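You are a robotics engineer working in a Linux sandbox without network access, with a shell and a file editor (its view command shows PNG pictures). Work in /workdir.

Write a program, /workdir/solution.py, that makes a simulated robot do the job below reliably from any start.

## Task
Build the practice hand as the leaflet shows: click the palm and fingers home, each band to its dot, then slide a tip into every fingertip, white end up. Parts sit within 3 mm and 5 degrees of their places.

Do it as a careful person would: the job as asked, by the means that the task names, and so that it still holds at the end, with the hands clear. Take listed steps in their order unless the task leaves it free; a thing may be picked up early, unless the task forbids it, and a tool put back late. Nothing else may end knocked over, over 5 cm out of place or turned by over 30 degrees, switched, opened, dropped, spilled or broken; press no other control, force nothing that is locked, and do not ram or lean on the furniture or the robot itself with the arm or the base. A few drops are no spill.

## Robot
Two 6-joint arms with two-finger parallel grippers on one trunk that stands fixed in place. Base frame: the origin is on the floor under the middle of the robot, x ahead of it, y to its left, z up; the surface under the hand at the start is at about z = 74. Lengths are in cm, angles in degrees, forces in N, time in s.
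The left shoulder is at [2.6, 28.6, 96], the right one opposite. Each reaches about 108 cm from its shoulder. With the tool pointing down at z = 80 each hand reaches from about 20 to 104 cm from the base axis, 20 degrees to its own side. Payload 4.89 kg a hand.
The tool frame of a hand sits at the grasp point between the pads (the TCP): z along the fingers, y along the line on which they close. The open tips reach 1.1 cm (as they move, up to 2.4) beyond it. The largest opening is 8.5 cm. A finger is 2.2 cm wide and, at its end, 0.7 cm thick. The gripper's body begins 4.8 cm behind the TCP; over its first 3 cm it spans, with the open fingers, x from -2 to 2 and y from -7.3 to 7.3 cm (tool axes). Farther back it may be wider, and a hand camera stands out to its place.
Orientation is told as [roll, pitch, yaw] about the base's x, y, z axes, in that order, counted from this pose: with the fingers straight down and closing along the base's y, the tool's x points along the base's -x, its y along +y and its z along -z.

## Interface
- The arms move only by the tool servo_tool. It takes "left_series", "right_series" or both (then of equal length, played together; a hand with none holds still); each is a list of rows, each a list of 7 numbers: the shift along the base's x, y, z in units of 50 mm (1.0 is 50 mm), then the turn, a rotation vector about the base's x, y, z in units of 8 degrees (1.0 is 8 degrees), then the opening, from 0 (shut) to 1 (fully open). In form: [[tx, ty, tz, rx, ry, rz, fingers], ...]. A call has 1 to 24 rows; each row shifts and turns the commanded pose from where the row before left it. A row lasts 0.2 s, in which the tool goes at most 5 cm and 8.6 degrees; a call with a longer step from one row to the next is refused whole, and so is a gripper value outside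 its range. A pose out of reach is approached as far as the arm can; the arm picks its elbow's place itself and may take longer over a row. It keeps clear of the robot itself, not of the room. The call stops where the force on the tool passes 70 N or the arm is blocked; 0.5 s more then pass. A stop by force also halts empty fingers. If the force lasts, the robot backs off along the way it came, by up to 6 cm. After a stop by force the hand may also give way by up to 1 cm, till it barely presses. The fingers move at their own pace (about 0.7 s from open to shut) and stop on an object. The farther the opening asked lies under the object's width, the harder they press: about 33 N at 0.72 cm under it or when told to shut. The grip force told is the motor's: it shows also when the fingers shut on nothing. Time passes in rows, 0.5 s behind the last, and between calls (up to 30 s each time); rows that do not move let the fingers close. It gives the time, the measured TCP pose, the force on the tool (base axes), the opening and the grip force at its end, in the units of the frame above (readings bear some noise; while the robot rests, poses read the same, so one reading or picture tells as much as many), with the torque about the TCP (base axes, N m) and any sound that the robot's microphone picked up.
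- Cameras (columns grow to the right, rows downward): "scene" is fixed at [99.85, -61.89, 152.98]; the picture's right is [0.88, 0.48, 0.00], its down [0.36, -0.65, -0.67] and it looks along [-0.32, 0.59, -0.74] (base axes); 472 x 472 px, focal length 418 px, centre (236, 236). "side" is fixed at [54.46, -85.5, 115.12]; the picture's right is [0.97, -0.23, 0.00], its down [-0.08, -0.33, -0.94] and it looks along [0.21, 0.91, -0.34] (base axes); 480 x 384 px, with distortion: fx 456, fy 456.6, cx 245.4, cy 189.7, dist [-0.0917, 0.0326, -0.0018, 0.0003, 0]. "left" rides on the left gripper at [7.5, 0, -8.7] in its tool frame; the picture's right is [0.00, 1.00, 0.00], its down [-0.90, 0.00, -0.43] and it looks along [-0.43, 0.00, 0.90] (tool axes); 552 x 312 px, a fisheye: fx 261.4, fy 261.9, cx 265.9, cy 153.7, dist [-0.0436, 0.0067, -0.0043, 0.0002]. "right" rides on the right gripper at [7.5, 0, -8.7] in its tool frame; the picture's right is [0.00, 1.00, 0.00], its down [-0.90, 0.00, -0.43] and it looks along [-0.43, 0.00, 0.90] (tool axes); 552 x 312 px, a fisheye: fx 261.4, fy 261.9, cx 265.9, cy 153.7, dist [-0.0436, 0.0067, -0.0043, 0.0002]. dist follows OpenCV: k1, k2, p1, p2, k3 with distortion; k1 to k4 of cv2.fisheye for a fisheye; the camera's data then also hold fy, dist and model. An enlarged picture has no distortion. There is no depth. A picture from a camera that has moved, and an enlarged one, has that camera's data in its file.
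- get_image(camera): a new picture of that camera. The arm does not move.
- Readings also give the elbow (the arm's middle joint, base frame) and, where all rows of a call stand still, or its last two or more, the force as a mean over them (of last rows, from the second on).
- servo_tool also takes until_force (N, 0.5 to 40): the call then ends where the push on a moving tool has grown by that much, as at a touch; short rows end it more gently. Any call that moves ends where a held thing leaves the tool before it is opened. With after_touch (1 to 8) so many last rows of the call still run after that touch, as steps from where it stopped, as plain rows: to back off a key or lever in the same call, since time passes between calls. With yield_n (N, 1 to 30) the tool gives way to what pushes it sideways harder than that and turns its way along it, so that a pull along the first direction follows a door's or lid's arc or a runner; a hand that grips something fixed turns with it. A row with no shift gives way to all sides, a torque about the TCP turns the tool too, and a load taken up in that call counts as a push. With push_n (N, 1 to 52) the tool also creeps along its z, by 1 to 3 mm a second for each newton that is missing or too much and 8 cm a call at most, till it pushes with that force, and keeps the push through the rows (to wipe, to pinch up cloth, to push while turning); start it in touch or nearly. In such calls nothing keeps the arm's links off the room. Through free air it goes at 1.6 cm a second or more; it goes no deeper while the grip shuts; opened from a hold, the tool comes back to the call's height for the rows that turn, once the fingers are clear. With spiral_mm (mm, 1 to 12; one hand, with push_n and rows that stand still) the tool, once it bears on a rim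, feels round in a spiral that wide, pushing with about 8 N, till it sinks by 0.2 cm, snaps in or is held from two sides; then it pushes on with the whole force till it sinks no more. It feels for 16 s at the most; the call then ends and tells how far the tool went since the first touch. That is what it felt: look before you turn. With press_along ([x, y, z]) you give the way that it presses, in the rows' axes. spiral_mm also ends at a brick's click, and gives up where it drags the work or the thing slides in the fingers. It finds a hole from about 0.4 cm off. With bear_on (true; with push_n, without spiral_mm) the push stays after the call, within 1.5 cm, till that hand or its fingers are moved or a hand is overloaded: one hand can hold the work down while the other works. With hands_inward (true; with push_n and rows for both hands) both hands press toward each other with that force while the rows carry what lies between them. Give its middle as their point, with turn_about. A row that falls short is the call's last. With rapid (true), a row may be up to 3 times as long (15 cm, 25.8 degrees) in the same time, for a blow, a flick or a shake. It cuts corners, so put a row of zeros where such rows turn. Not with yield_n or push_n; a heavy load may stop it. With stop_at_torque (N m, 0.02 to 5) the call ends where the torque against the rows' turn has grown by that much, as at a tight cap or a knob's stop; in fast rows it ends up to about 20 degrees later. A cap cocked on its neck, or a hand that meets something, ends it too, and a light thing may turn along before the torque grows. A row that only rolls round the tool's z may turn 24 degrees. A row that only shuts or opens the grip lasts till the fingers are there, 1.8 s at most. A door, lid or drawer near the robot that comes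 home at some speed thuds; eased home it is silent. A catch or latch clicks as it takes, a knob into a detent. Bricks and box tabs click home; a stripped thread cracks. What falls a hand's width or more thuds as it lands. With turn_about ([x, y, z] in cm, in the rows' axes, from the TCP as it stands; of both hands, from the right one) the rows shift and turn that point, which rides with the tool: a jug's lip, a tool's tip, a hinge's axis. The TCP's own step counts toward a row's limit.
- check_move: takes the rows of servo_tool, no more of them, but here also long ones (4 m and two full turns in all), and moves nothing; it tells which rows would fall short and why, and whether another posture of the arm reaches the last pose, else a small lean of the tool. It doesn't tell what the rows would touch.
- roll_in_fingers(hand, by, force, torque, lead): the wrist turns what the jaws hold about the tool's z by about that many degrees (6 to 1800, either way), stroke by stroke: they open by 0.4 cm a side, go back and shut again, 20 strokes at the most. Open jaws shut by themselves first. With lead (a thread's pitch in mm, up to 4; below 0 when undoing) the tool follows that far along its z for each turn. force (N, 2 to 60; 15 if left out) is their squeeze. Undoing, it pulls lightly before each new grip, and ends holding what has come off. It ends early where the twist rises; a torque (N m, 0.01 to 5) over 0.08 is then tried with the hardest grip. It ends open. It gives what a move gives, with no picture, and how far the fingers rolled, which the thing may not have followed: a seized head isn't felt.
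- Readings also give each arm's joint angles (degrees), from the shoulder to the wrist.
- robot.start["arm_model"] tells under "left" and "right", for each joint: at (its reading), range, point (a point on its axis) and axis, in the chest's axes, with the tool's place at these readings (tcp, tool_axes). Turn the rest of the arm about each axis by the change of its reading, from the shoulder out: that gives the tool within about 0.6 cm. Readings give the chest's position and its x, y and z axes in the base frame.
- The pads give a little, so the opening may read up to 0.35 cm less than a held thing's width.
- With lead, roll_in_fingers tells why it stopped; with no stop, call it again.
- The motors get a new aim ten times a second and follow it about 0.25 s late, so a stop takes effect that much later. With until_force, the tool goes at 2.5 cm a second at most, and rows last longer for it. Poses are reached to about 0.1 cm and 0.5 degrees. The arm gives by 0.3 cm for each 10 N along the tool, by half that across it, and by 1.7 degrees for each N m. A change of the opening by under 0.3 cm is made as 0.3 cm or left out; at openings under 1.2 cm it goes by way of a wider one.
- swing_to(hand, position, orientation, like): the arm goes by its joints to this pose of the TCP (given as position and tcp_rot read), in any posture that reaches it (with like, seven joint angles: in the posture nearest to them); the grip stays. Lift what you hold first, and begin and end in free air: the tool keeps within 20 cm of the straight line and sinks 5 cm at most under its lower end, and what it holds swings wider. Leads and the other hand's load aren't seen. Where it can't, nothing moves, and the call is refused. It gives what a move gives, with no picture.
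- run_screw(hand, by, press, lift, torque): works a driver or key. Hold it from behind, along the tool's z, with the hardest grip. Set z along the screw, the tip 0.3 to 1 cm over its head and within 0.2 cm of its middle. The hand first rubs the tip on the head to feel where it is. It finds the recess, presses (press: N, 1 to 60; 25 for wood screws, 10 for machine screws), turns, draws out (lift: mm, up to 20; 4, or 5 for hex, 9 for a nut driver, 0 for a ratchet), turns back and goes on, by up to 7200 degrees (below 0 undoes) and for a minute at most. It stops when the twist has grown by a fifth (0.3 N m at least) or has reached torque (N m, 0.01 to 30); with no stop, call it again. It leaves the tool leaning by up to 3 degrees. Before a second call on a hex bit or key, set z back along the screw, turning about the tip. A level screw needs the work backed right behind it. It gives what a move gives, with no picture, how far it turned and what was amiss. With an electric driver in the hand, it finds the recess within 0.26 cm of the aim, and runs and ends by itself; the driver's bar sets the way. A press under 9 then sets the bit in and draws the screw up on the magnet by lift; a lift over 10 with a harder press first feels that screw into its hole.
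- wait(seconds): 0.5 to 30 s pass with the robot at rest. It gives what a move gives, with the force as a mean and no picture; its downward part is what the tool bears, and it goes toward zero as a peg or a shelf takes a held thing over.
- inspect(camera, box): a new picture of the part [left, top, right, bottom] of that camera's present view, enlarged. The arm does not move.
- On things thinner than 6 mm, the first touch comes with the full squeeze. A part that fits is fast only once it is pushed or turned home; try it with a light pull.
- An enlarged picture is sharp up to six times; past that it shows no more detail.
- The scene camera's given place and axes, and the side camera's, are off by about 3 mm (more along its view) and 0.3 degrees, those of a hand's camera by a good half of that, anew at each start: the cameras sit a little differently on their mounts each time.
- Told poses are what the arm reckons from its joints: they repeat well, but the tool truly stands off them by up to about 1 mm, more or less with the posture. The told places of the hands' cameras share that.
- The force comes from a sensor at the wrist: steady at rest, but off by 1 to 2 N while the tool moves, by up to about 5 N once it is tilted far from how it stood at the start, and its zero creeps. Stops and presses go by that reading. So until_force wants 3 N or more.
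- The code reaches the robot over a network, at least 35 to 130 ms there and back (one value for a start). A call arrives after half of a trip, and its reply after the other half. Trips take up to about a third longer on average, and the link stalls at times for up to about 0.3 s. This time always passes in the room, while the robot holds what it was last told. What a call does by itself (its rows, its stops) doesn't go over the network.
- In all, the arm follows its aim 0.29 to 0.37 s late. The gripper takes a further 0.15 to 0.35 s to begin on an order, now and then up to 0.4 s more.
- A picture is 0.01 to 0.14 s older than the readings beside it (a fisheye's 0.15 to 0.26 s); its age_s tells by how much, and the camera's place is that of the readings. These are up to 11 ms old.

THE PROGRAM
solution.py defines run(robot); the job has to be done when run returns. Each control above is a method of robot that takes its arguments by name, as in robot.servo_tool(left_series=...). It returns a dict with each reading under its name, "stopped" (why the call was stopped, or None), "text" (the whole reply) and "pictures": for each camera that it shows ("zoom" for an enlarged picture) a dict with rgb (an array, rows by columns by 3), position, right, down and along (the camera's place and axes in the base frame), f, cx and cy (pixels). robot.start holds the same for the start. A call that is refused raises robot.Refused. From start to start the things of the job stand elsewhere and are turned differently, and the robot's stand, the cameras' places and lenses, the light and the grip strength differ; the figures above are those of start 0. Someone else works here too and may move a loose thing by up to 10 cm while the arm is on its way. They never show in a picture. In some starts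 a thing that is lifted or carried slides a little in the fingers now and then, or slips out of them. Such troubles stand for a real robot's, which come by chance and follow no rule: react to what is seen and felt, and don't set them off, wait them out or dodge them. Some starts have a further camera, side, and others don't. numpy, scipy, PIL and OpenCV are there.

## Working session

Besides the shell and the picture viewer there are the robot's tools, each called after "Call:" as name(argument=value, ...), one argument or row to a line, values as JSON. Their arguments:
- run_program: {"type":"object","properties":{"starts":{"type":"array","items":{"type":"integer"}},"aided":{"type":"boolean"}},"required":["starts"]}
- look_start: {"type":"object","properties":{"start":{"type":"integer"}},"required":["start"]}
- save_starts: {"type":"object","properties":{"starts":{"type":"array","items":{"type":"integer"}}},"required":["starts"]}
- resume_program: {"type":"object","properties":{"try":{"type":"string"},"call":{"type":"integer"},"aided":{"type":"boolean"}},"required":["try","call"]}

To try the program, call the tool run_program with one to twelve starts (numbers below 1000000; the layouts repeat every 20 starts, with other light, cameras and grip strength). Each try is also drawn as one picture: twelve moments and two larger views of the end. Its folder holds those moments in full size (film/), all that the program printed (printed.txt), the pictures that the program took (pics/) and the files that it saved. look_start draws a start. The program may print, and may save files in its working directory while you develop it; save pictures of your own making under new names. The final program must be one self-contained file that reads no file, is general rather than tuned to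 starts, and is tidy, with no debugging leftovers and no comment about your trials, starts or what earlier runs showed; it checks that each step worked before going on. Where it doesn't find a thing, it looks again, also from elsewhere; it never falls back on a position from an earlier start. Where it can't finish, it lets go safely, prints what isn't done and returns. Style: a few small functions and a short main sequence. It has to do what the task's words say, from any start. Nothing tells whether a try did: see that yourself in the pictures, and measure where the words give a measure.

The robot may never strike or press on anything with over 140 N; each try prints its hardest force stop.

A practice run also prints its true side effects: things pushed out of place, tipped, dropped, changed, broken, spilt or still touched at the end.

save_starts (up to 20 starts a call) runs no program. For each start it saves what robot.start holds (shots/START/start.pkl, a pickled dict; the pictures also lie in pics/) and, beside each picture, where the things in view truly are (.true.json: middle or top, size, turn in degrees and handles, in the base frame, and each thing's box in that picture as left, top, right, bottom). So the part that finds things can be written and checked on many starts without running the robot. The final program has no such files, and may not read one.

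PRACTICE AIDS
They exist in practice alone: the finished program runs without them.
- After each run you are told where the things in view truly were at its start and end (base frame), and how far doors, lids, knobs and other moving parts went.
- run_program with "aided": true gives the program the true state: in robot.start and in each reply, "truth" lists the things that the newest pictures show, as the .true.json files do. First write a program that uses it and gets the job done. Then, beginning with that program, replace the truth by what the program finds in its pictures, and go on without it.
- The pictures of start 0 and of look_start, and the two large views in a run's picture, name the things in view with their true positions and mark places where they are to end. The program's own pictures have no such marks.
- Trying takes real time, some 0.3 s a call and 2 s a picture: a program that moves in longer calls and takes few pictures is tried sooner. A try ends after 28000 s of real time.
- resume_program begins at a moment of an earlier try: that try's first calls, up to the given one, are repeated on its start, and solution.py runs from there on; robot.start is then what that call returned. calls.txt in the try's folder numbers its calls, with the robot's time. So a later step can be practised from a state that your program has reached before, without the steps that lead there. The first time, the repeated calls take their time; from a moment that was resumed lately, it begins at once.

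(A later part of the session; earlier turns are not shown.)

```bash
cd /workdir/dev; cat p7_build.py
```

```text
# ---------------------------------------------------------------- picking up and handing over


def creep(arm, target, force, step=0.3):
    """Go straight to a pose in short rows; tells whether the hand met something on the way."""
    return bool(arm.move(target, step, until_force=force))


def part_view(bench, arm, name, T):
    shape = shape_of(name)
    return bench.view(arm, apply(T, shape.middle), 2 * shape.radius + 2)


def sideways(shape, T, view, others):
    """How far across a view's line of sight a thing at about pose T really stands, and the merit of that."""
    line = unit(apply(T, shape.middle) - view.pose[:3, 3])
    steps = np.mgrid[-0.3:0.31:0.06, -0.3:0.31:0.06].reshape(2, -1).T @ view.pose[:3, :2].T
    scores = colour_match(shape, T, [view], others, steps) - 0.2 * np.linalg.norm(steps, axis=1)
    starts = [T, shift(steps[scores.argmax()]) @ T, fit(shape, T, [view], (0.4, 0.3), (0.1, 0.01), others)[0]]
    seen, merit = recognise(shape, starts, [view], others, spread=(0.1, 0.01), coarse=())
    step = gap(T, seen)[0]
    return step - (step @ line) * line, merit


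def flat_in_jaws(arm, view):
    """The pose in the hand of a plate held by its faces: midway between the dark pads in the hand's own view."""
    lattice = np.mgrid[1.1:1.2, -0.9:0.9:0.005, 0.5:2.1:0.2].T[:, :, 0]
    pixels = view.project(apply(arm.tool, lattice)).astype(np.float32)
    slope = np.gradient(cv2.remap(cv2.GaussianBlur(view.image, (0, 0), 1), pixels, None, cv2.INTER_CUBIC).mean((0, 2)))
    apart = round((arm.opening + 0.26) / 0.005)
    y = lattice[0, (np.minimum(slope[:-apart], 0) * np.maximum(slope[apart:], 0)).argmin() + apart // 2, 1]
    normal, up = np.sign(arm.in_hand[1, 0]) * Y, unit(arm.in_hand[:3, 2] * [1, 0, 1])
    return pose(np.array([normal, np.cross(up, normal), up]).T, [arm.in_hand[0, 3], y, arm.in_hand[2, 3]])


def slipped_poses(arm, shape, views, others):
    """The likeliest poses of a held part that has slid in the jaws or swung there, mostly as its weight turns it."""
    lever = apply(arm.tool @ arm.in_hand, shape.middle) - apply(arm.tool, 1.5 * Z)
    sense = np.copysign(1, np.cross(lever, -Z) @ arm.tool[:3, 1])
    slides = np.mgrid[-1.2:1.21:0.12, 0:1, -1.2:1.7:0.12].reshape(3, -1).T
    shifts, tries = slides @ arm.tool[:3, :3].T, []
    for swing in sense * np.arange(-24, 61, 3):
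        T = arm.tool @ shift(1.5 * Z) @ turn(Y, swing) @ shift(-1.5 * Z) @ arm.in_hand
        scores = np.mean([edge_match(shape, T, view, others, shifts) for view in views], 0)
        scores = scores * colour_match(shape, T, views, others, shifts) ** 0.5 - 0.04 * np.linalg.norm(slides, axis=1)
        tries.append((scores.max() - 0.0007 * abs(swing), shift(shifts[scores.argmax()]) @ T))
    return best_of(tries, 3)


def settle(arm, views, others):
    """Note how the held part sits in the jaws; the hand's own view comes first."""
    shape, spread, twists = arm.load(), (0.2, 0.2, 0.2, 2.0, 2.0, 5.0), (0, -7, 7) if arm.holds in FINGERS else (0,)
    if arm.width < 0.5:
        arm.in_hand, views, spread = flat_in_jaws(arm, views[0]), views[1:], (0.003, 0.2, 0.2, 2.0, 0.02, 0.02)
    T, merit = recognise(shape, [arm.tool @ arm.in_hand], views, others, twists, spread, coarse=())
    starts = slipped_poses(arm, shape, views, others)
    slid, slid_merit = recognise(shape, starts, views, others, twists, spread, coarse=())
    if max(merit, slid_merit) < 0.4:
        raise Trouble("it does not sit in the jaws as it should")
    arm.in_hand = inverse(arm.tool) @ (slid if slid_merit > merit + 0.015 else T)
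    if arm.holds in TIPS and ends_swapped(arm.tool @ arm.in_hand, views, others):
        arm.in_hand = arm.in_hand @ END_OVER_END
        raise Trouble("it is the wrong way round in the jaws")


def check_hold(bench, arm):
    """Make sure that a hand still holds its part and, unless its camera sees that edge-on, how."""
    arm.rest()
    if arm.is_empty():
        raise Trouble("it has slipped out")
    if arm.width > 0.5:
        T = arm.tool @ arm.in_hand
        view, others = part_view(bench, arm, arm.holds, T), nearby(bench, arm.holds, T)
        step, merit = sideways(arm.load(), T, view, others)
        if merit < 0.35 or size(step) > 0.4:
            settle(arm, [view], others)


def present_grip(arm):
    return Grip(inverse(arm.in_hand), arm.opening, min(WIDEST, arm.width + 1.1), 0.0, False)


def pinch(arm, grip):
    """Shut the jaws lightly on a tip's edges; from a hard squeeze it would shoot off if it slipped."""
    opening = grip.width - 0.085
    for _ in range(4):
        arm.set_grip(opening)
        if 2.2 < arm.squeeze < 10:
            return
        opening += 0.02 if arm.squeeze > 5 else -0.015
        arm.set_grip(grip.width + 0.5)
    arm.set_grip(grip.width - 0.27)


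def take(bench, arm, name, grip, T):
    """Bring a hand to a part at about pose T, look once more, and shut the jaws on it."""
    bench.balked.append(T @ grip.tool)  # until it has worked
    arm.set_grip(grip.opening)
    bench.go(arm, T @ grip.tool @ shift(0, 0, -STANDOFF))
    arm.rest()
    giver, shape, view = bench.other(arm), shape_of(name), part_view(bench, arm, name, T)
    if giver.holds:
        settle(giver, [part_view(bench, giver, name, T), view], nearby(bench, name, T))
        shape, T = giver.load(), giver.tool @ giver.in_hand
        if hands_apart(present_grip(giver), grip) < -0.1:
            raise Trouble("it has shifted in the jaws")
    step, merit = sideways(shape, T, view, nearby(bench, name, T))
    if merit < 0.4 and not giver.holds:
        raise Trouble("it is no longer where it was")
    T = shift(step * (merit > 0.3)) @ T
    target = T @ grip.tool
    arm.move(target @ shift(0, 0, 1.5 - STANDOFF), 1.0)
    creep(arm, target, 5)
    arrived = size(gap(arm.tool, target)[0]) < 0.45
    if arrived and name in TIPS and grip.width > 1:
        pinch(arm, grip)
    elif arrived:
        arm.set_grip(0)
    arm.width = grip.width
    if not arrived or arm.is_empty() or not grip.width / 2 < arm.opening < grip.width + 0.5:
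        arm.set_grip(grip.opening)
        arm.move(target @ shift(0, 0, -STANDOFF), 1.0)
        raise Trouble("the jaws missed it" if arrived else "something is in the way of the jaws")
    bench.balked.pop()
    arm.holds, arm.in_hand = name, inverse(arm.tool) @ T


def let_go(arm, back=STANDOFF):
    """Open the jaws a little and draw them off."""
    arm.set_grip(min(WIDEST, arm.width + 1.1))
    arm.holds = None
    arm.move(arm.tool @ shift(0, 0, -back), 1.0)


def shove(bench, name):
    """Move a part that no grip fits on away from what is round it; tells whether there was a way to."""
    racked = seat_of(bench, name, bench.places[name]) is not None
    arm, T, step = next(iter(()) if racked else shoves(bench, name), [None] * 3)
    if arm is None:
        return False
    bench.park(bench.other(arm))
    arm.set_grip(0)
    bench.go(arm, shift(0, 0, 3) @ T)
    touched = creep(arm, shift(0, 0, -0.4 * is_lying_tip(bench, name)) @ T, 3, 0.15)
    if is_lying_tip(bench, name):
        arm.play([arm.row()] * 3 + [arm.row(step / 20)] * 20, push_n=3, press_along=[0, 0, -1])
    elif not touched:
        creep(arm, shift(step) @ T, 6)
    bench.places[name] = shift(step * 0.7) @ bench.places[name]
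    arm.move(shift(3 * Z - 0.3 * unit(step)) @ arm.tool, 1.0)
    return True


def lies_flat(shape, T, view):
    """Whether a view shows a board on the table at pose T, or crept a little from there."""
    spread, creeps = (1, 1, 0.05, 0.1, 0.1, 4), [(0, 0), (0.6, 0), (-0.6, 0), (0, 0.6), (0, -0.6)]
    starts = [T, *(fit(shape, T @ shift(x, y, 0), [view], (0.5, 0.35), spread)[0] for x, y in creeps)]
    return recognise(shape, starts, [view], spread=spread, coarse=())[1] > 0.55


def lift(bench, arm, seat):
    """Raise a part that has just been gripped; from under an overhang, the hand goes back the way it came.
    If the part catches in its seat and takes the board along, set that down and shake the part free."""
    low, board = arm.tool, "right board" if arm.holds in TIPS else "left board"
    rooms = [box_gap(hand_boxes(arm.opening), shift(0, 0, z) @ low, bench.obstacles()) for z in (0, 2, 4)]
    overhung = seat is None and min(rooms[1:]) < min(rooms[0] - 0.1, 0)
    for shake in (0, 0.1, 0.2, 0.3):
        arm.move(low @ shift(0, 0, -STANDOFF) if overhung else shift(0, 0, 4) @ low, 0.7)
        arm.rest()
        if (seat is None or arm.is_empty()
                or lies_flat(SHAPES[board], bench.places[board], bench.view(arm, seat[:3, 3], 14))):
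            return check_hold(bench, arm)
        creep(arm, low, 4)
        arm.play([arm.row(shake * way) for way in (X, -X, -X, X, Y, -Y, -Y, Y)])
    let_go(arm)
    raise Trouble("its board comes up with it")


def choose_pick(bench, name):
    """Find a part and choose an arm and a grip. Where none fits, the part is shoved, or else the hand may graze."""
    for _ in range(3):
        find(bench, name)
        _, arm, grip = best_pick(bench, name)
        if arm:
            return arm, grip
        if not shove(bench, name):
            return best_pick(bench, name, graze=0.3)[1:]
    return None, None


def pick(bench, name):
    """Find a part and lift it; gives the arm that holds it."""
    arm, grip = choose_pick(bench, name)
    if not arm:
        raise Trouble("no grip fits on it")
    bench.park(bench.other(arm))
    take(bench, arm, name, grip, bench.places[name])
    lift(bench, arm, seat_of(bench, name, bench.places.pop(name)))
    return arm


def meeting(bench, giver, grip):
    """A pose of the held part at which the other hand can take it with a grip, or None."""
    taker, held = bench.other(giver), inverse(giver.in_hand)
    one, two = held[:3, 2], grip.tool[:3, 2]
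    across, up = giver.outward * unit(two - one), -unit(one + two)
    level = pose(np.array([np.cross(across, up), across, up]), 0) @ shift(-(held[:3, 3] + grip.tool[:3, 3]) / 2)
    points = bench.obstacles()
    choices = itertools.product((8, 11, 14), (0, 7), (9, 13, 18, 24), (0, 25, -25), (0, -20))
    for before, aside, height, yaw, pitch in sorted(choices, key=lambda c: np.abs(c) @ [2, 0.5, 1, 0.3, 0.3]):
        spot = shift(bench.centre[0] - before, bench.centre[1] / 2 - aside, TABLE + height)
        T = spot @ turn(Z, yaw) @ turn(Y, pitch) @ level
        hands = [*((giver, giver.boxes(), T @ held @ shift(0, 0, -back)) for back in (0, STANDOFF + 2)),
                 *((taker, hand_boxes(grip.opening), T @ grip.tool @ shift(0, 0, -back)) for back in (0, STANDOFF))]
        if (all(bench.room(boxes, tool, points) > BERTH and bench.reaches(arm, tool) for arm, boxes, tool in hands)
                and bench.apart(giver, T @ held, T @ grip.tool)):
            return T
    return None


def hand_over(bench, giver):
    """Let the other hand take the part with a more useful grip; gives that arm."""
    taker, name = bench.other(giver), giver.holds
    held = present_grip(giver)
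    for _, grip in ranked_grips(bench, taker, name, [hands_apart(held, g) - 0.1 for g in grips_of(name)])[:60]:
        T = meeting(bench, giver, grip)
        if T is not None:
            break
    else:
        put_down(bench, giver)
        raise Trouble("the other hand cannot take it")
    bench.park(taker)
    bench.go(giver, T @ held.tool)
    check_hold(bench, giver)
    take(bench, taker, name, grip, giver.tool @ giver.in_hand)
    let_go(giver, STANDOFF + 2)
    check_hold(bench, taker)
    return taker


def put_down(bench, arm):
    """Lay the held part on a free spot before the stand, coming from so high that it may hang any way."""
    points, boxes, height = bench.obstacles(arm), arm.boxes(), 2 * shape_of(arm.holds).radius + 3
    spots = [shift(bench.centre + [x, y, height]) @ turn(Z, yaw) @ DOWN
             for x in (-13, -10) for y in (0, 6, -6, 12, -12) for yaw in (0, 90, -90)]
    spots = [(box_gap(boxes, shift(0, 0, 4 - height) @ T, points), T) for T in spots if bench.reaches(arm, T)]
    for T in best_of(spots, 1):
        bench.go(arm, T)
    creep(arm, shift(0, 0, TABLE + 2.4 - arm.tool[2, 3]) @ arm.tool, 4, 0.2)
    bench.places[arm.holds] = arm.tool @ arm.in_hand
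    let_go(arm)


# ---------------------------------------------------------------- building in


def joint_views(bench, arm, name, shape, T, point, width):
    """This hand's and the other's picture of a part at about pose T, each set right by what takes the part;
    also tells whether that showed where it should."""
    base = goal_of(bench, name)[1]
    views = [bench.view(a, point, width) for a in (arm, bench.other(arm))]
    others, merits = nearby(bench, base, bench.places[base]) + [(shape, T)], []
    for view in views:
        step, merit = sideways(shape_of(base), bench.places[base], view, others)
        view.pose = shift(-step * (merit > 0.4)) @ view.pose
        merits.append(merit)
    return views, max(merits) > 0.45


def measure(bench, arm, point, width):
    """See with both hands' cameras how the held part stands to its place."""
    arm.rest()
    if arm.is_empty():
        raise Trouble("it has slipped out")
    T = arm.tool @ arm.in_hand
    views, steady = joint_views(bench, arm, arm.holds, arm.load(), T, point, width)
    if not steady:
        raise Trouble(f"the {goal_of(bench, arm.holds)[1]} is not where it was")
    settle(arm, views, nearby(bench, arm.holds, T))


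def push(arm, force):
    arm.play([arm.row()] * 8, push_n=force, press_along=[0, 0, -1])


def sink(arm, level, force):
    """Push the held part on down, past whatever catches lightly; tells whether the hand gets to a level."""
    while True:
        before = arm.tool[2, 3]
        push(arm, force)
        left = arm.tool[2, 3] - level
        if left < 0.35 or before - arm.tool[2, 3] < 0.15:
            return left < 0.35


def can_build(bench, arm):
    return build_merit(bench, arm, arm.holds, inverse(arm.in_hand), arm.width, bench.obstacles(), spare=0) > 0


def is_home(T, goal):
    return size(gap(T, goal)[0]) < 0.22 and angle(T[:3, 2], goal[:3, 2]) < 4


def insert(bench, arm, attempt):
    """Bring the held part before its place, line it up and push it in."""
    name, observer, arm.heard = arm.holds, bench.other(arm), ""
    (goal, base, depth), mouth = goal_of(bench, name), mouth_of(bench, name)
    width = 14 if base == "stand" else 9 if base == "palm" else 7

    def tool_at(ahead, height):
        return goal @ shift(-ahead, 0, height) @ inverse(arm.in_hand)

    bench.park(observer)
    bench.go(arm, tool_at(AHEAD, depth + 1.5))
    bearing = -(45, 25, 65)[attempt % 3] * observer.outward
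    if not bench.aim(observer, mouth, 34, (bearing, 65), nearby(bench, name, goal)):
        raise Trouble("the other hand cannot watch")
    measure(bench, arm, mouth + goal[:3, :3] @ [-AHEAD / 2, 0, 2], width + 8)
    if not can_build(bench, arm):
        raise Trouble("it has slid too far in the jaws")
    arm.move(tool_at(AHEAD, depth + 1.2), 0.5)
    bed = 0.15 * (name in TIPS)  # a tip comes down just off the nail bed and then slides along it
    blocked = creep(arm, tool_at(bed, depth + 0.7), 4)
    for lean in () if blocked else (0.3, 0.6, 0.9):
        measure(bench, arm, mouth, width)
        over, home = tool_at(-lean * bed, depth + 0.25), tool_at(-0.2 * bed, 0)
        arm.follow(arm.line(arm.tool, over, 0.1) + arm.line(over, home, 0.15), until_force=4)
        if sink(arm, home[2, 3], 10 if name in RUBBER else 5):
            return
        arm.move(shift(0, 0, max(0.4, gap(arm.tool, tool_at(0, depth + 0.7))[0][2])) @ arm.tool, 0.4)
        arm.move(shift(-bed * goal[:3, 0]) @ arm.tool)
    arm.move(shift(0.5 * Z - AHEAD * goal[:3, 0]) @ arm.tool, 0.7)
    raise Trouble("it does not go in")


def click_home(bench, arm):
    """Push a rubber part that sits in its place till it snaps: in the grip, and failing that from above."""
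    name, goal = arm.holds, goal_of(bench, arm.holds)[0]
    for force in (24, 30):
        if "snap" not in arm.heard:
            push(arm, force)
    top = apply(goal, shape_of(name).corners)[:, 2].max()
    upright = shift(*goal[:2, 3], top + pad_reach(0)) @ turn(Z, heading(arm.tool[:3, 1]) - 90) @ DOWN
    let_go(arm)
    if "snap" not in arm.heard:
        bench.go(arm, shift(0, 0, 2) @ upright)
        arm.set_grip(0)
        creep(arm, shift(0, 0, -0.3) @ upright, 4, 0.15)
        push(arm, 38)
        arm.move(shift(0, 0, 4) @ upright, 1.0)


def views_of_place(bench, name, arm):
    """Sets of pictures of a part's place: as the hands stand, from elsewhere, and after a fresh look at the stand."""
    goal, mouth, width = goal_of(bench, name)[0], mouth_of(bench, name), 14 if name in ("cuff", "palm") else 9
    for wish in (None, 10, 70):
        if wish:
            bench.aim(bench.other(arm), mouth, 34, (wish * arm.outward, 65), nearby(bench, name, goal))
        arm.rest()
        yield joint_views(bench, arm, name, shape_of(name), goal, mouth + Z, width)[0]
    recover(bench)
    goal = goal_of(bench, name)[0]
    yield close_views(bench, mouth_of(bench, name) + Z, width, 27, nearby(bench, name, goal), heading(goal[:3, 0]))


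def check_built(bench, name, arm):
    """Look at a part that has been let go in its place; if it is not home, note it as loose."""
    for views in views_of_place(bench, name, arm):
        goal, base, _ = goal_of(bench, name)
        starts, others = [goal @ shift(0, 0, z) for z in (0, 0.4, 0.8)], nearby(bench, name, goal)
        if name in TIPS and ends_swapped(goal, views, others):
            bench.places[name] = goal @ END_OVER_END
            raise Trouble("its white end is down")
        T, merit = recognise(shape_of(name), starts, views, others, spread=(0.2, 2.0), coarse=())
        if merit > 0.45 and is_home(T, goal) or "snap" in arm.heard:
            bench.places[name], bench.built[name] = goal, base
            return
        if merit > 0.45:
            bench.places[name] = T
    raise Trouble("it has not stayed in its place")


# ---------------------------------------------------------------- the job


def recover(bench, regrip=False):
    """After a mishap: see what the hands still hold and where the stand is. With regrip, a held part is put down."""
    for arm in (bench.left, bench.right):
        if arm.holds:
            arm.rest()
            if arm.is_empty():
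                arm.holds = None
            elif regrip:
                put_down(bench, arm)
    free, busy = (bench.right, bench.left) if bench.left.holds else (bench.left, bench.right)
    bench.park(free)
    bench.park(busy)
    follow_stand(bench, free)


def next_tip(bench):
    """The tip to take next, from right to left: one that needs no handing over, else one that any grip fits on,
    else one that is out of its seat."""
    loose = [name for name in TIPS if name not in bench.built]
    known = sorted((name for name in loose if name in bench.places), key=lambda name: bench.places[name][1, 3])
    easy = (name for least in (1.5, -5) for name in known if best_pick(bench, name)[0] > least)
    strays = [name for name in loose if name not in known or seat_of(bench, name, bench.places[name]) is None]
    return next(easy, (strays or known)[0])


def fetch(bench, name):
    """Get a part into a hand that can build it in; gives that arm."""
    arm = next((arm for arm in (bench.left, bench.right) if arm.holds), None) or pick(bench, name)
    for passes in itertools.count():
        if can_build(bench, arm):
            return arm
        if passes == 5:
            put_down(bench, arm)
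            raise Trouble("no hand gets a good grip on it")
        arm = hand_over(bench, arm)


def install(bench, name):
    """Put a part in its place, starting afresh after each mishap."""
    vain_searches = 0
    for attempt in range(15):
        try:
            if attempt:
                recover(bench, regrip=attempt % 3 == 0 and name not in TIPS)
                if name in TIPS and name in bench.places and not best_pick(bench, name)[1]:
                    name = next_tip(bench)  # there may be room for a grip once others are gone
            arm = fetch(bench, name)
            insert(bench, arm, attempt)
            if name in RUBBER:
                click_home(bench, arm)
            else:
                let_go(arm)
            return check_built(bench, name, arm)
        except Trouble as trouble:
            print(f"{name}: {trouble}")
            vain_searches += isinstance(trouble, Lost)
            if vain_searches == 3:
                break
    raise Trouble(f"the {name} could not be put in")


def stand_clear(bench):
    """Let go of what a hand may still hold, and take both hands away."""
    for arm in sorted((bench.left, bench.right), key=lambda arm: bool(arm.holds)):
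        try:
            if arm.holds:
                put_down(bench, arm)
            bench.park(arm)
        except Trouble as trouble:
            print(trouble)


def run(robot):
    bench = Bench(robot)
    try:
        find_stand(bench)
        survey(bench, 1, ["palm", "cuff", *FINGERS])
        survey(bench, -1, TIPS)
        for name in ("cuff", "palm", *FINGERS):
            install(bench, name)
        for _ in TIPS:
            install(bench, next_tip(bench))
    except Trouble as trouble:
        print(f"{trouble}; not done:", ", ".join(name for name in PARTS if name not in bench.built))
    stand_clear(bench)
```

```bash
cd /workdir/dev; cat p3_arm.py; cat pinch.py pv.py; cat pd3.py drop.py drop3.py
```

```text
# ---------------------------------------------------------------- arms

JOINT_LIMITS = np.array([[-100, 100], [-60, 100], [14, 160], [-60, 265], [22, 158], [-172, 172]])  # for planning
SLACK = 6  # how far past them a joint may have come to stand
WIDEST, TABLE = 8.5, 74.0  # the jaws' largest opening, the table's height


class Trouble(Exception):
    """A step did not work."""


class Lost(Trouble):
    """A search of the whole table did not find a part."""


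def pad_reach(opening):
    """How far the pads reach beyond the TCP."""
    return 2.33 - 1.25 * (max(opening - 0.6, 0) / 7.9) ** 2.2


def hand_boxes(opening, shut_to=None):
    """The gripper as boxes (low corner, high corner) in the tool frame, with what its pads sweep as they shut."""
    shut_to = opening if shut_to is None else shut_to
    side, end, far = opening / 2, pad_reach(opening), pad_reach(shut_to)
    finger = np.array([[[-1.1, shut_to / 2, end - 3.75], [1.1, side + 0.7, far]],
                       [[-0.75, side + 0.7, end - 3.75], [0.75, side + 1.35, far - 0.6]],
                       [[-1.4, shut_to / 2 + 0.1, end - 5.3], [1.4, side + 3.1, far - 3.75]],
                       [[-1.85, side, end - 7], [1.85, min(side + 4.3, 7.3), far - 5.3]]])
    body = [[[-2, -4.1, -9.6], [2, 4.1, -4.8]], [[-1.85, -7.3, -9.6], [1.85, 7.3, end - 7]],
            [[-3.8, -3.8, -28], [3.8, 3.8, -9.6]], [[-5.2, -1.6, -12.3], [9.3, 1.6, -7.9]]]
    return np.r_[finger, np.sort(finger * [1, -1, 1], axis=1), body]


def box_points(boxes, steps=2):
    """A lattice of points through each box."""
    lattice = np.array(list(itertools.product(np.linspace(0, 1, steps), repeat=3)))
    return boxes[:, :1] + lattice * (boxes[:, 1:] - boxes[:, :1])


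def box_gap(boxes, T, points):
    """How far the nearest of the points is from boxes at pose T (below 0: inside), 5 at the most."""
    local = apply(inverse(T), points)
    local = local[((local > boxes.min((0, 1)) - 5) & (local < boxes.max((0, 1)) + 5)).all(1)].T
    outside = np.maximum(boxes[:, 0, :, None] - local, local - boxes[:, 1, :, None]).max(1)
    return float(outside.min(initial=5))


class Arm:
    """One arm: its readings, its reach, its moves and its camera."""

    def __init__(self, robot, side):
        self.robot, self.side = robot, side
        self.outward = 1 if side == "left" else -1
        model = robot.start["arm_model"][side]
        self.turning = [i for i, axis in enumerate(model["axis"]) if any(axis)]
        self.chest = pose(np.array(robot.start["chest axes"]).T, robot.start["chest position"])
        self.home, self.pivots, self.axes = (np.array(model[k])[self.turning] for k in ("at", "point", "axis"))
        self.home_tool = pose(np.array(model["tool_axes"]).T, model["tcp"])
        self.parking = shift(45, 42 * self.outward, TABLE + 29) @ DOWN
        self.bias = np.zeros(3)  # brings this arm's readings in line with the other's
        self.lens_error, self.cast = np.eye(4), np.ones(3)
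        self.holds = None  # the name of the part in the jaws
        self.in_hand, self.width = None, 0.0  # its pose in the tool frame, and its width between the pads
        self.heard = ""
        self.note(robot.start)
        self.grip = self.opening
        self.lens = robot.start["pictures"][side]
        self.mount = inverse(self.tool) @ camera_pose(self.lens)

    def note(self, reply):
        rpy = Rotation.from_euler("xyz", reply[self.side + "_tcp_rot"], degrees=True)
        self.tool = pose(rpy.as_matrix(), reply[self.side + "_position"] + self.bias) @ DOWN
        self.joints = np.array(reply[self.side + "_joint angles"])[self.turning]
        self.opening, self.squeeze = reply[self.side + "_opening"], reply[self.side + "_gripper_force"]
        self.force = np.array(reply[self.side + "_ft_force"])
        self.heard += reply.get("text", "").partition("heard:")[2]
        self.reply = reply

    def chain(self, joints):
        """The tool's pose and each joint's place and axis at these joint angles."""
        T, places, axes = self.chest, [], []
        for change, pivot, axis in zip(np.radians(joints - self.home), self.pivots, self.axes):
            places.append(apply(T, pivot))
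            axes.append(T[:3, :3] @ axis)
            R = cv2.Rodrigues(axis * change)[0]
            T = T @ pose(R, pivot - R @ pivot)
        return T @ self.home_tool, np.array(places), np.array(axes)

    def spine(self, joints):
        """Points along the forearm and the wrist."""
        T, places, _ = self.chain(joints)
        corners = [*places[2:5], apply(T, [0, 0, -24.2]), places[5]]
        return np.concatenate([np.linspace(a, b, int(size(b - a) / 3) + 2) for a, b in zip(corners, corners[1:])])

    def posture(self, target, slack=0):
        """Joint angles that give the target pose within JOINT_LIMITS, widened by some slack, or None."""
        joints = self.home.copy()
        for _ in range(50):
            T, places, axes = self.chain(joints)
            step, spin = gap(T, target)
            if size(step) < 0.02 and size(spin) < 0.05:
                joints[5] = (joints[5] + 180) % 360 - 180
                return joints if np.maximum(*(JOINT_LIMITS.T - joints) * [[1], [-1]]).max() < slack else None
            J = np.c_[np.radians(np.cross(axes, T[:3, 3] - places)), axes].T
            change = np.linalg.solve(J.T @ J + 1e-4 * np.eye(6), J.T @ np.r_[step, spin])
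            joints[5] += change[5] / max(1, abs(change[5]) / 90)
            joints[:5] += change[:5] / max(1, abs(change[:5]).max() / 20)
        return None

    def line(self, start, target, pace, in_air=False):
        """Poses on the straight way between two poses. In free air, a turn goes the way that the joints allow."""
        step, spin = gap(start, target)
        ends = [self.posture(T, SLACK) for T in (start, target)] if in_air else [None]
        by_joints = all(joints is not None for joints in ends) and (size(spin) > 30 or abs(ends[1] - ends[0])[5] > 180)
        sweep = 1.3 * max(size(spin), abs(ends[1] - ends[0]).max()) if by_joints else size(spin)
        way = []
        for part in np.linspace(0, 1, int(np.ceil(max(size(step) / pace, sweep / (2 * pace)))) + 1)[1:-1]:
            way.append(nudge(start, part * step, part * spin))
            if by_joints:
                way[-1][:3, :3] = self.chain(ends[0] + part * (ends[1] - ends[0]))[0][:3, :3]
        return way + [target]

    def row(self, step=(0, 0, 0), spin=(0, 0, 0)):
        return np.r_[np.array(step) / 5, np.array(spin) / 8, np.clip(self.grip / WIDEST, 0, 1)].tolist()

    def call(self, control, **arguments):
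        try:
            return getattr(self.robot, control)(**arguments)
        except self.robot.Refused as refusal:
            raise Trouble(f"the robot refused: {refusal}") from refusal

    def play(self, rows, **options):
        """Run rows; tells why they were stopped, or None."""
        for i in range(0, len(rows), 24):
            self.note(self.call("servo_tool", **{self.side + "_series": rows[i:i + 24]}, **options))
            if self.reply["stopped"]:
                break
        return self.reply["stopped"]

    def follow(self, way, **options):
        """Go through these poses; a short last row lets the tool land exactly."""
        way = [self.tool, *way]
        step, spin = gap(way[-1], way[-2])
        last = 1 / max(size(step) / 0.4, size(spin) / 1.5, 1)
        way[-1:-1] = [nudge(way[-1], last * step, last * spin)] if last < 0.6 else []
        return self.play([self.row(*gap(a, b)) for a, b in zip(way, way[1:])], **options)

    def move(self, target, pace=4.0, **options):
        return self.follow(self.line(self.tool, target, pace), **options)

        self.grip = opening
        self.play([self.row()] * 2)

    def rest(self):
        self.note(self.call("wait", seconds=0.5))

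    def is_empty(self):
        """Jaws that were told to shut are empty if they have; a light pinch is empty if it meets no force."""
        return self.squeeze < 1 if self.grip else self.opening < min(self.width / 2, 0.5)

    def boxes(self):
        """The gripper and what it holds."""
        if not self.holds:
            return hand_boxes(self.opening)
        corners = apply(self.in_hand, shape_of(self.holds).corners)
        return np.r_[hand_boxes(self.opening), [[corners.min(0), corners.max(0)]]]

    def load(self):
        """The shape of the held part; the rubber ones give in the grip."""
        shape, tool = shape_of(self.holds), inverse(self.in_hand)
        x, y, z = apply(self.in_hand, shape.skin).T
        between = y[(abs(x) < 1.1) & (abs(z - pad_reach(self.opening) + 1.9) < 1.9)]
        if self.holds not in RUBBER or len(between) < 5:
            return shape
        return shape.squashed(tool[:3, 3], tool[:3, 1], np.clip((self.opening + 0.05) / np.ptp(between), 0.5, 1))

    def picture(self, point, width):
        """An enlarged picture of about this width round a point."""
        centre = apply(inverse(self.tool @ self.mount), [point])
        u, v = fisheye_pixels(self.lens, centre)[0]
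        half = max(22, np.arctan(width / 2 / size(centre)) * self.lens["f"])
        rows, columns = self.lens["rgb"].shape[:2]
        box = np.clip([u - half, v - half, u + half, v + half], 0, [columns, rows] * 2).astype(int)
        if min(box[2:] - box[:2]) < 16:
            raise Trouble("the place to look at is out of the camera's view")
        return self.call("inspect", camera=self.side, box=box.tolist())["pictures"]["zoom"]

    def viewpoint(self, point, bearing, lean, distance):
        """The tool pose whose camera sees the point along a bearing, leaning from straight down."""
        T = turn(Z, bearing) @ turn(Y, 14 - lean) @ DOWN
        return pose(T[:3, :3], point - distance * sight(bearing, lean) - T[:3, :3] @ self.mount[:3, 3])


def sight(bearing, lean):
    return -(turn(Z, bearing) @ turn(Y, -lean))[:3, 2]

_rng=np.random.default_rng(); VAR=[None]; INFO={}
_sg=Arm.set_grip
def sg(self,o):
    _sg(self,o)
    if 0.7<o<1.2: INFO.setdefault('f',[]).append(self.squeeze)
Arm.set_grip=sg
_pinch=pinch
def pinch(arm,grip):
    INFO['arm']=arm
    if VAR[0]: push(arm,VAR[0])
    INFO['low']=round(apply(arm.tool,box_points(hand_boxes(arm.opening)[[0,4]]).reshape(-1,3))[:,2].min()-74,2); INFO['F']=float(arm.force[2]); INFO['lean']=round(angle(arm.tool[:3,2],-Z))
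    _pinch(arm,grip)
def stray(b):
    survey(b,0,[n for n in TIPS if n not in b.places])
    for side in (-1,1,None):
        n=next((n for n in TIPS if n in b.places and seat_of(b,n,b.places[n]) is None),None)
        if n or side is None: return n
        survey(b,side,[n for n in TIPS if n not in b.places])
def toss(b,arm):
    b.go(arm,shift(b.centre+[-12,-3,6.3])@turn(X,35)@DOWN); let_go(arm); return stray(b)
def lay(b,arm,name):
    for _ in range(200):
        T=shift(b.centre+[_rng.uniform(-13,-10),_rng.uniform(-10,10),0.4])@turn(Z,_rng.uniform(0,360))@turn(Y,90)@shift(0,0,-2)
        for S in (T,T@turn(Z,180)):
            H=S@inverse(arm.in_hand)
            if angle(H[:3,2],-Z)<50 and b.reaches(arm,shift(0,0,3)@H) and b.reaches(arm,H) and b.room(hand_boxes(2.2),H,b.obstacles(arm))>0.05:
                b.go(arm,shift(0,0,3)@H); arm.move(H,1.0); b.places[name]=S; let_go(arm); return name
    return toss(b,arm)
def _run(robot):
    b=Bench(robot); find_stand(b); survey(b,-1,TIPS); survey(b,1,[])
    for n in ('cuff','palm',*FINGERS): g=goal_of(b,n); b.places[n]=g[0]; b.built[n]=g[1]
    name=None; res=collections.defaultdict(list)
    for k in range(CYCLES):
        try:
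            INFO.clear(); out='ok'; VAR[0]=VARIANTS[k%len(VARIANTS)]
            if name is None:
                name=next(n for n in TIPS if n in b.places and seat_of(b,n,b.places[n]) is not None); name=toss(b,pick(b,name))
                if name is None: continue
            arm=pick(b,name); taker=b.other(arm); held=present_grip(arm); INFO['st']='lifted'
            if 'f' in INFO:
                T=next(T for T in (meeting(b,arm,g) for _,g in ranked_grips(b,taker,name,[hands_apart(held,g)-0.1 for g in grips_of(name)])[:60]) if T is not None)
                b.go(arm,T@held.tool); INFO['st']='went'; check_hold(b,arm); arm.note(arm.call('wait',seconds=8)); INFO['end']=arm.squeeze
                if arm.is_empty(): raise Trouble('late slip')
            INFO['st']='back'; name=lay(b,arm,name)
        except Lost: out='LOST'; name=None
        except StopIteration: out='stop'; break
        except Trouble as t:
            out='miss' if 'missed' in str(t) else 'fell' if 'left the tool' in str(t) or 'slip' in str(t) else str(t)[:20]
            at=INFO['arm'].tool[:3,3] if 'arm' in INFO else None
            for a in (b.left,b.right):
                if a.holds: a.rest(); a.set_grip(2.2); a.holds=None
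            name=stray(b)
            if at is not None: INFO['flew']=round(size((b.places[name][:3,3]-at)[:2])) if name else 99
        INFO.pop('arm',0); print('  RES',VAR[0],out,INFO)
        if 'f' in INFO: res[VAR[0]].append(out)
    for v,r in res.items(): print(v,dict(collections.Counter(r)))
    stand_clear(b)

CYCLES=18
VARIANTS=[0,3]

def PDROP(n): return 0.5 if n in TIPS else 0

# deliberate drops: each part is let go with some chance after a random carried distance
_rng=np.random.default_rng(); PLAN={n:(_rng.uniform(5,55) if _rng.random()<PDROP(n) else 1e9) for n in PARTS}
_play2=Arm.play
def play2(self,rows,**o):
    if self.holds and not o and not B[0].other(self).holds and PLAN[self.holds]<1e8:
        d=np.cumsum([5*size(r[:3]) for r in rows])
        if d[-1]>PLAN[self.holds] and self.grip==0:
            k=int(np.searchsorted(d,PLAN[self.holds])); PLAN[self.holds]=_rng.uniform(5,55) if _rng.random()<0.35 else 1e9; op=min(1,(self.width+2)/8.5)
            rest=(rows[k:]+[self.row()]*4)[:4]
            _play2(self,rows[:k]+[r[:6]+[op] for r in rest]); print(f'DROP {self.holds} {self.tool[:3,3].round(0)}'); _play2(self,[self.row()]*2); return 'dropped'
        PLAN[self.holds]-=d[-1]
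    return _play2(self,rows,**o)
Arm.play=play2
_go=Bench.go
def run(robot):
    out=sys.stdout; sys.stdout=Quiet()
    try: _run(robot)
    except Exception: traceback.print_exc(file=sys.stdout)
    sys.stdout=out; L=open('log.txt').read().split('\n')
    L=[l[:60] for l in L if l and not l.startswith(('[',' ','=')) and '(dropped)' not in l]
    print(' | '.join(k+"+"*(len(list(g))-1) for k,g in itertools.groupby(L))[:900], '| built',len(B[0].built))

_install2=install
def install(b,n):
    try: return _install2(b,n)
    except Trouble as t:
        print('FAIL',n,CNT[0])
        if n in('cuff','palm') or n in FINGERS: raise
        b.built[n]=goal_of(b,n)[1]; b.places[n]=shift(0,0,-100)
        for a in (b.left,b.right):
            if a.holds: put_down(b,a); b.places[n]=shift(0,0,-100)

LATE={n for n in TIPS if PLAN[n]>1e8}
_creep=creep
def creep(arm,target,force,step=0.3):
    if arm.holds in LATE and sys._getframe(1).f_code.co_name=='insert':
        LATE.discard(arm.holds); d=gap(arm.tool,target)[0]; _play2(arm,[arm.row(d*_rng.uniform(0.3,0.93)/6)]*6)
        _play2(arm,[arm.row()[:6]+[0.16]]*4); _play2(arm,[arm.row()]*2); print(f'LATE {arm.holds}'); arm.move(shift(-3,0,1)@arm.tool); raise Trouble('(dropped)')
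    return _creep(arm,target,force,step)
def at(b,n): T=b.places[n]; return f"{(apply(T,shape_of(n).middle)-b.centre).round(1)} up {T[2,2]:.1f}"
_shove=shove
def shove(b,n):
    w=at(b,n); r=_shove(b,n); print('shove' if r else 'NOSHOVE',w); return r
_take=take
def take(b,arm,n,grip,T):
    if n in TIPS and n in b.places and seat_of(b,n,T) is None: print('  take',at(b,n))
    return _take(b,arm,n,grip,T)
_run3=_run
def _run(robot):
    _run3(robot); b=B[0]; print('  end'); close_views(b,b.centre+18*Z,16,27,(),0)
```

```bash
cd /workdir; for d in runs/070_*; do echo == $d; ls $d | head -20 | tr '\n' ' '; echo; head -c 2500 $d/printed.txt; done
```

```text
== runs/070_start101
calls.txt film film.png log.txt pics printed.txt solution.py state015.pkl state055.pkl state058.pkl state065.pkl state069.pkl state072.pkl v002.pkl v002_0.jpg v003.pkl v003_0.jpg v005.pkl v005_0.jpg v006.pkl 
0 {'ok': 5, 'fell': 4} | 3 {'ok': 6, 'fell': 2} | built 7
== runs/070_start107
calls.txt film film.png log.txt pics printed.txt solution.py state005.pkl state015.pkl state035.pkl state069.pkl v002.pkl v002_0.jpg v003.pkl v003_0.jpg v005.pkl v005_0.jpg v007.pkl v007_0.jpg v008.pkl 
0 {'miss': 1, 'ok': 7, 'fell': 1} | 3 {'ok': 6, 'fell': 2} | built 7
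== runs/070_start112
calls.txt film film.png log.txt pics printed.txt solution.py state021.pkl v002.pkl v002_0.jpg v003.pkl v003_0.jpg v005.pkl v005_0.jpg v006.pkl v006_0.jpg v007.pkl v007_0.jpg v009.pkl v009_0.jpg 
0 {'ok': 9} | 3 {'ok': 7, 'fell': 1} | built 7
== runs/070_start116
calls.txt film film.png log.txt pics printed.txt solution.py state019.pkl state074.pkl v002.pkl v002_0.jpg v003.pkl v003_0.jpg v005.pkl v005_0.jpg v006.pkl v006_0.jpg v007.pkl v007_0.jpg v011.pkl 
0 {'ok': 7, 'fell': 1} | 3 {'ok': 7, 'fell': 1} | built 7
```

```bash
cd /workdir; grep -h "RES" runs/070_*/log.txt | cut -c1-170 | head -80; grep -n "squeeze\|is_empty" dev/p[0-7]*.py
```

```text
  RES 0 ok {'low': np.float64(0.08), 'F': 2.2, 'lean': 20, 'f': [1.0, 3.4], 'st': 'back', 'end': 3.5}
  RES 3 ok {'st': 'back'}
  RES 0 fell {'low': np.float64(0.07), 'F': 1.2, 'lean': 20, 'f': [3.1], 'st': 'went', 'flew': 6}
  RES 3 ok {'low': np.float64(0.66), 'F': 2.9, 'lean': 45, 'f': [2.8], 'st': 'back', 'end': 3.2}
  RES 0 ok {'low': np.float64(0.09), 'F': 1.8, 'lean': 20, 'f': [2.5], 'st': 'back', 'end': 2.3}
  RES 3 ok {'low': np.float64(0.09), 'F': 4.0, 'lean': 20, 'f': [4.0], 'st': 'back', 'end': 4.4}
  RES 0 ok {'low': np.float64(0.06), 'F': 0.0, 'lean': 20, 'f': [2.7], 'st': 'back', 'end': 2.5}
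  RES 3 ok {'low': np.float64(0.09), 'F': 1.5, 'lean': 20, 'f': [2.1, 3.5], 'st': 'back', 'end': 3.9}
  RES 0 ok {'low': np.float64(0.08), 'F': 0.6, 'lean': 20, 'f': [3.4], 'st': 'back', 'end': 3.3}
  RES 3 fell {'low': np.float64(0.11), 'F': 1.3, 'lean': 20, 'f': [1.5, 4.4], 'st': 'went', 'flew': 4}
  RES 0 fell {'low': np.float64(0.07), 'F': 0.8, 'lean': 20, 'f': [1.8, 4.3], 'st': 'went', 'flew': 5}
  RES 3 ok {'low': np.float64(0.06), 'F': 3.1, 'lean': 20, 'f': [4.2], 'st': 'back', 'end': 4.6}
  RES 0 fell {'low': np.float64(0.06), 'F': 1.1, 'lean': 20, 'f': [0.9, 3.5], 'st': 'went', 'flew': 4}
  RES 3 fell {'low': np.float64(0.04), 'F': 2.7, 'lean': 20, 'f': [7.9], 'st': 'back', 'end': 6.9, 'flew': 13}
  RES 0 fell {'low': np.float64(0.1), 'F': 2.0, 'lean': 20, 'f': [0.5, 3.6], 'st': 'went', 'flew': 2}
  RES 3 ok {'low': np.float64(0.04), 'F': 2.9, 'lean': 20, 'f': [9.4], 'st': 'back', 'end': 8.8}
  RES 0 ok {'low': np.float64(0.08), 'F': 0.9, 'lean': 20, 'f': [2.0, 4.5], 'st': 'back', 'end': 3.9}
  RES 3 ok {'low': np.float64(0.05), 'F': 3.0, 'lean': 20, 'f': [1.3, 3.8], 'st': 'back', 'end': 3.3}
  RES 0 miss {'low': np.float64(0.13), 'F': 0.5, 'lean': 20, 'f': [0.1, 0.1, 0.0, 0.0, 0.1], 'flew': 12}
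  RES 3 ok {'low': np.float64(0.1), 'F': 2.2, 'lean': 20, 'f': [0.8, 3.9], 'st': 'back', 'end': 4.5}
  RES 0 ok {'low': np.float64(0.12), 'F': 0.1, 'lean': 20, 'f': [0.4, 2.7], 'st': 'back', 'end': 3.0}
  RES 3 fell {'low': np.float64(0.11), 'F': 2.7, 'lean': 20, 'f': [7.4], 'flew': 1}
  RES 0 ok {'low': np.float64(0.13), 'F': 0.2, 'lean': 20, 'f': [1.6, 3.5], 'st': 'back', 'end': 3.0}
  RES 3 ok {'low': np.float64(0.12), 'F': 2.2, 'lean': 20, 'f': [0.9, 2.4], 'st': 'back', 'end': 2.9}
  RES 0 ok {'low': np.float64(0.05), 'F': 2.9, 'lean': 20, 'f': [2.3], 'st': 'back', 'end': 2.5}
  RES 3 ok {'st': 'back'}
  RES 0 fell {'low': np.float64(0.09), 'F': -0.6, 'lean': 20, 'f': [1.2, 3.7], 'st': 'went', 'flew': 8}
  RES 3 ok {'low': np.float64(0.12), 'F': 2.5, 'lean': 21, 'f': [1.3, 3.1], 'st': 'back', 'end': 3.0}
  RES 0 ok {'low': np.float64(0.05), 'F': 1.6, 'lean': 20, 'f': [2.6], 'st': 'back', 'end': 2.8}
  RES 3 ok {'low': np.float64(0.05), 'F': 3.0, 'lean': 20, 'f': [0.2, 2.2, 4.2], 'st': 'back', 'end': 4.6}
  RES 0 ok {'low': np.float64(0.24), 'F': 2.6, 'lean': 16, 'f': [10.6, 1.3, 3.2], 'st': 'back', 'end': 4.0}
  RES 3 ok {'low': np.float64(0.04), 'F': 3.5, 'lean': 20, 'f': [4.1], 'st': 'back', 'end': 4.0}
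  RES 0 ok {'low': np.float64(0.12), 'F': -0.4, 'lean': 19, 'f': [0.7, 4.0], 'st': 'back', 'end': 3.8}
  RES 3 fell {'low': np.float64(0.06), 'F': 2.7, 'lean': 20, 'f': [7.2], 'flew': 1}
  RES 0 ok {'low': np.float64(0.05), 'F': 0.2, 'lean': 20, 'f': [1.4, 3.6], 'st': 'back', 'end': 3.4}
  RES 3 ok {'low': np.float64(0.05), 'F': 3.4, 'lean': 20, 'f': [4.6], 'st': 'back', 'end': 4.9}
  RES 0 ok {'low': np.float64(0.07), 'F': 4.7, 'lean': 20, 'f': [2.0, 3.6], 'st': 'back', 'end': 3.6}
  RES 3 ok {'low': np.float64(0.03), 'F': 2.5, 'lean': 20, 'f': [2.8], 'st': 'back', 'end': 2.4}
  RES 0 ok {'low': np.float64(0.1), 'F': 1.5, 'lean': 19, 'f': [1.1, 3.1], 'st': 'back', 'end': 2.9}
  RES 3 fell {'low': np.float64(0.04), 'F': 3.8, 'lean': 13, 'f': [0.7, 3.2], 'st': 'went', 'flew': 10}
  RES 0 ok {'low': np.float64(0.02), 'F': -1.7, 'lean': 19, 'f': [1.0, 3.2], 'st': 'back', 'end': 2.8}
  RES 3 ok {'low': np.float64(0.03), 'F': 3.9, 'lean': 19, 'f': [3.4], 'st': 'back', 'end': 3.0}
  RES 0 ok {'low': np.float64(0.06), 'F': 0.5, 'lean': 20, 'f': [0.6, 2.2, 4.4], 'st': 'back', 'end': 3.9}
  RES 3 ok {'low': np.float64(0.01), 'F': 3.7, 'lean': 20, 'f': [14.4, 0.1, 2.2, 3.8], 'st': 'back', 'end': 3.5}
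  RES 0 ok {'low': np.float64(0.02), 'F': 2.7, 'lean': 20, 'f': [3.2], 'st': 'back', 'end': 2.5}
  RES 3 ok {'low': np.float64(0.04), 'F': 3.1, 'lean': 19, 'f': [1.5, 2.8], 'st': 'back', 'end': 3.2}
  RES 0 ok {'low': np.float64(0.03), 'F': -0.5, 'lean': 20, 'f': [1.4, 3.8], 'st': 'back', 'end': 3.7}
  RES 3 ok {'low': np.float64(0.06), 'F': 2.9, 'lean': 19, 'f': [0.7, 2.7], 'st': 'back', 'end': 2.7}
  RES 0 ok {'low': np.float64(0.08), 'F': 1.1, 'lean': 20, 'f': [0.1, 2.8], 'st': 'back', 'end': 2.4}
  RES 3 ok {'low': np.float64(0.08), 'F': 4.3, 'lean': 20, 'f': [1.0, 3.8], 'st': 'back', 'end': 2.7}
  RES 0 ok {'low': np.float64(0.08), 'F': 1.6, 'lean': 20, 'f': [1.3, 2.8], 'st': 'back', 'end': 3.5}
  RES 3 ok {'low': np.float64(0.08), 'F': 1.5, 'lean': 20, 'f': [1.3, 3.3], 'st': 'back', 'end': 3.5}
  RES 0 ok {'low': np.float64(0.07), 'F': 2.0, 'lean': 19, 'f': [0.8, 2.4], 'st': 'back', 'end': 2.3}
  RES 3 ok {'st': 'back'}
  RES 0 ok {'low': np.float64(0.11), 'F': 0.3, 'lean': 20, 'f': [0.7, 1.6, 4.1], 'st': 'back', 'end': 3.9}
  RES 3 ok {'st': 'back'}
  RES 0 fell {'low': np.float64(0.08), 'F': 3.6, 'lean': 34, 'f': [0.0, 1.0, 2.1, 2.0, 17.1], 'st': 'lifted', 'flew': 10}
  RES 3 ok {'low': np.float64(0.11), 'F': 4.3, 'lean': 20, 'f': [24.9, 0.6, 2.3], 'st': 'back', 'end': 2.1}
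  RES 0 ok {'low': np.float64(0.11), 'F': 0.7, 'lean': 20, 'f': [0.4, 1.9, 2.8], 'st': 'back', 'end': 2.9}
  RES 3 ok {'low': np.float64(0.09), 'F': 4.0, 'lean': 20, 'f': [3.3], 'st': 'back', 'end': 3.0}
  RES 0 ok {'low': np.float64(0.11), 'F': 1.9, 'lean': 20, 'f': [0.5, 2.5], 'st': 'back', 'end': 1.7}
  RES 3 ok {'low': np.float64(0.13), 'F': 2.3, 'lean': 20, 'f': [2.5], 'st': 'back', 'end': 2.8}
  RES 0 ok {'low': np.float64(0.11), 'F': 0.1, 'lean': 20, 'f': [1.3, 2.6], 'st': 'back', 'end': 2.4}
  RES 3 ok {'low': np.float64(0.1), 'F': 2.6, 'lean': 21, 'f': [1.9, 3.0], 'st': 'back', 'end': 2.7}
  RES 0 ok {'low': np.float64(0.11), 'F': 1.0, 'lean': 19, 'f': [3.5], 'st': 'back', 'end': 2.5}
  RES 3 ok {'low': np.float64(0.11), 'F': 4.4, 'lean': 20, 'f': [2.9], 'st': 'back', 'end': 3.3}
  RES 0 ok {'low': np.float64(0.11), 'F': 0.2, 'lean': 20, 'f': [1.1, 3.0], 'st': 'back', 'end': 2.7}
  RES 3 ok {'low': np.float64(0.1), 'F': 4.4, 'lean': 20, 'f': [3.2], 'st': 'back', 'end': 3.3}
  RES 0 ok {'st': 'back'}
  RES 3 fell {'low': np.float64(0.09), 'F': 3.2, 'lean': 35, 'f': [2.8], 'st': 'went', 'flew': 16}
  RES 0 ok {'low': np.float64(0.13), 'F': -0.5, 'lean': 20, 'f': [0.7, 2.4], 'st': 'back', 'end': 2.1}
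  RES 3 ok {'low': np.float64(0.11), 'F': 2.2, 'lean': 20, 'f': [0.8, 2.9], 'st': 'back', 'end': 2.4}
dev/p3_arm.py:76:        self.opening, self.squeeze = reply[self.side + "_opening"], reply[self.side + "_gripper_force"]
dev/p3_arm.py:160:    def is_empty(self):
dev/p3_arm.py:162:        return self.squeeze < 1 if self.grip else self.opening < min(self.width / 2, 0.5)
dev/p7_build.py:71:    if arm.is_empty():
dev/p7_build.py:86:    """Shut the jaws lightly on a tip's edges; from a hard squeeze it would shoot off if it slipped."""
dev/p7_build.py:90:        if 2.2 < arm.squeeze < 10:
dev/p7_build.py:92:        opening += 0.02 if arm.squeeze > 5 else -0.015
dev/p7_build.py:122:    if not arrived or arm.is_empty() or not grip.width / 2 < arm.opening < grip.width + 0.5:
dev/p7_build.py:172:        if (seat is None or arm.is_empty()
dev/p7_build.py:275:    if arm.is_empty():
dev/p7_build.py:393:            if arm.is_empty():
```

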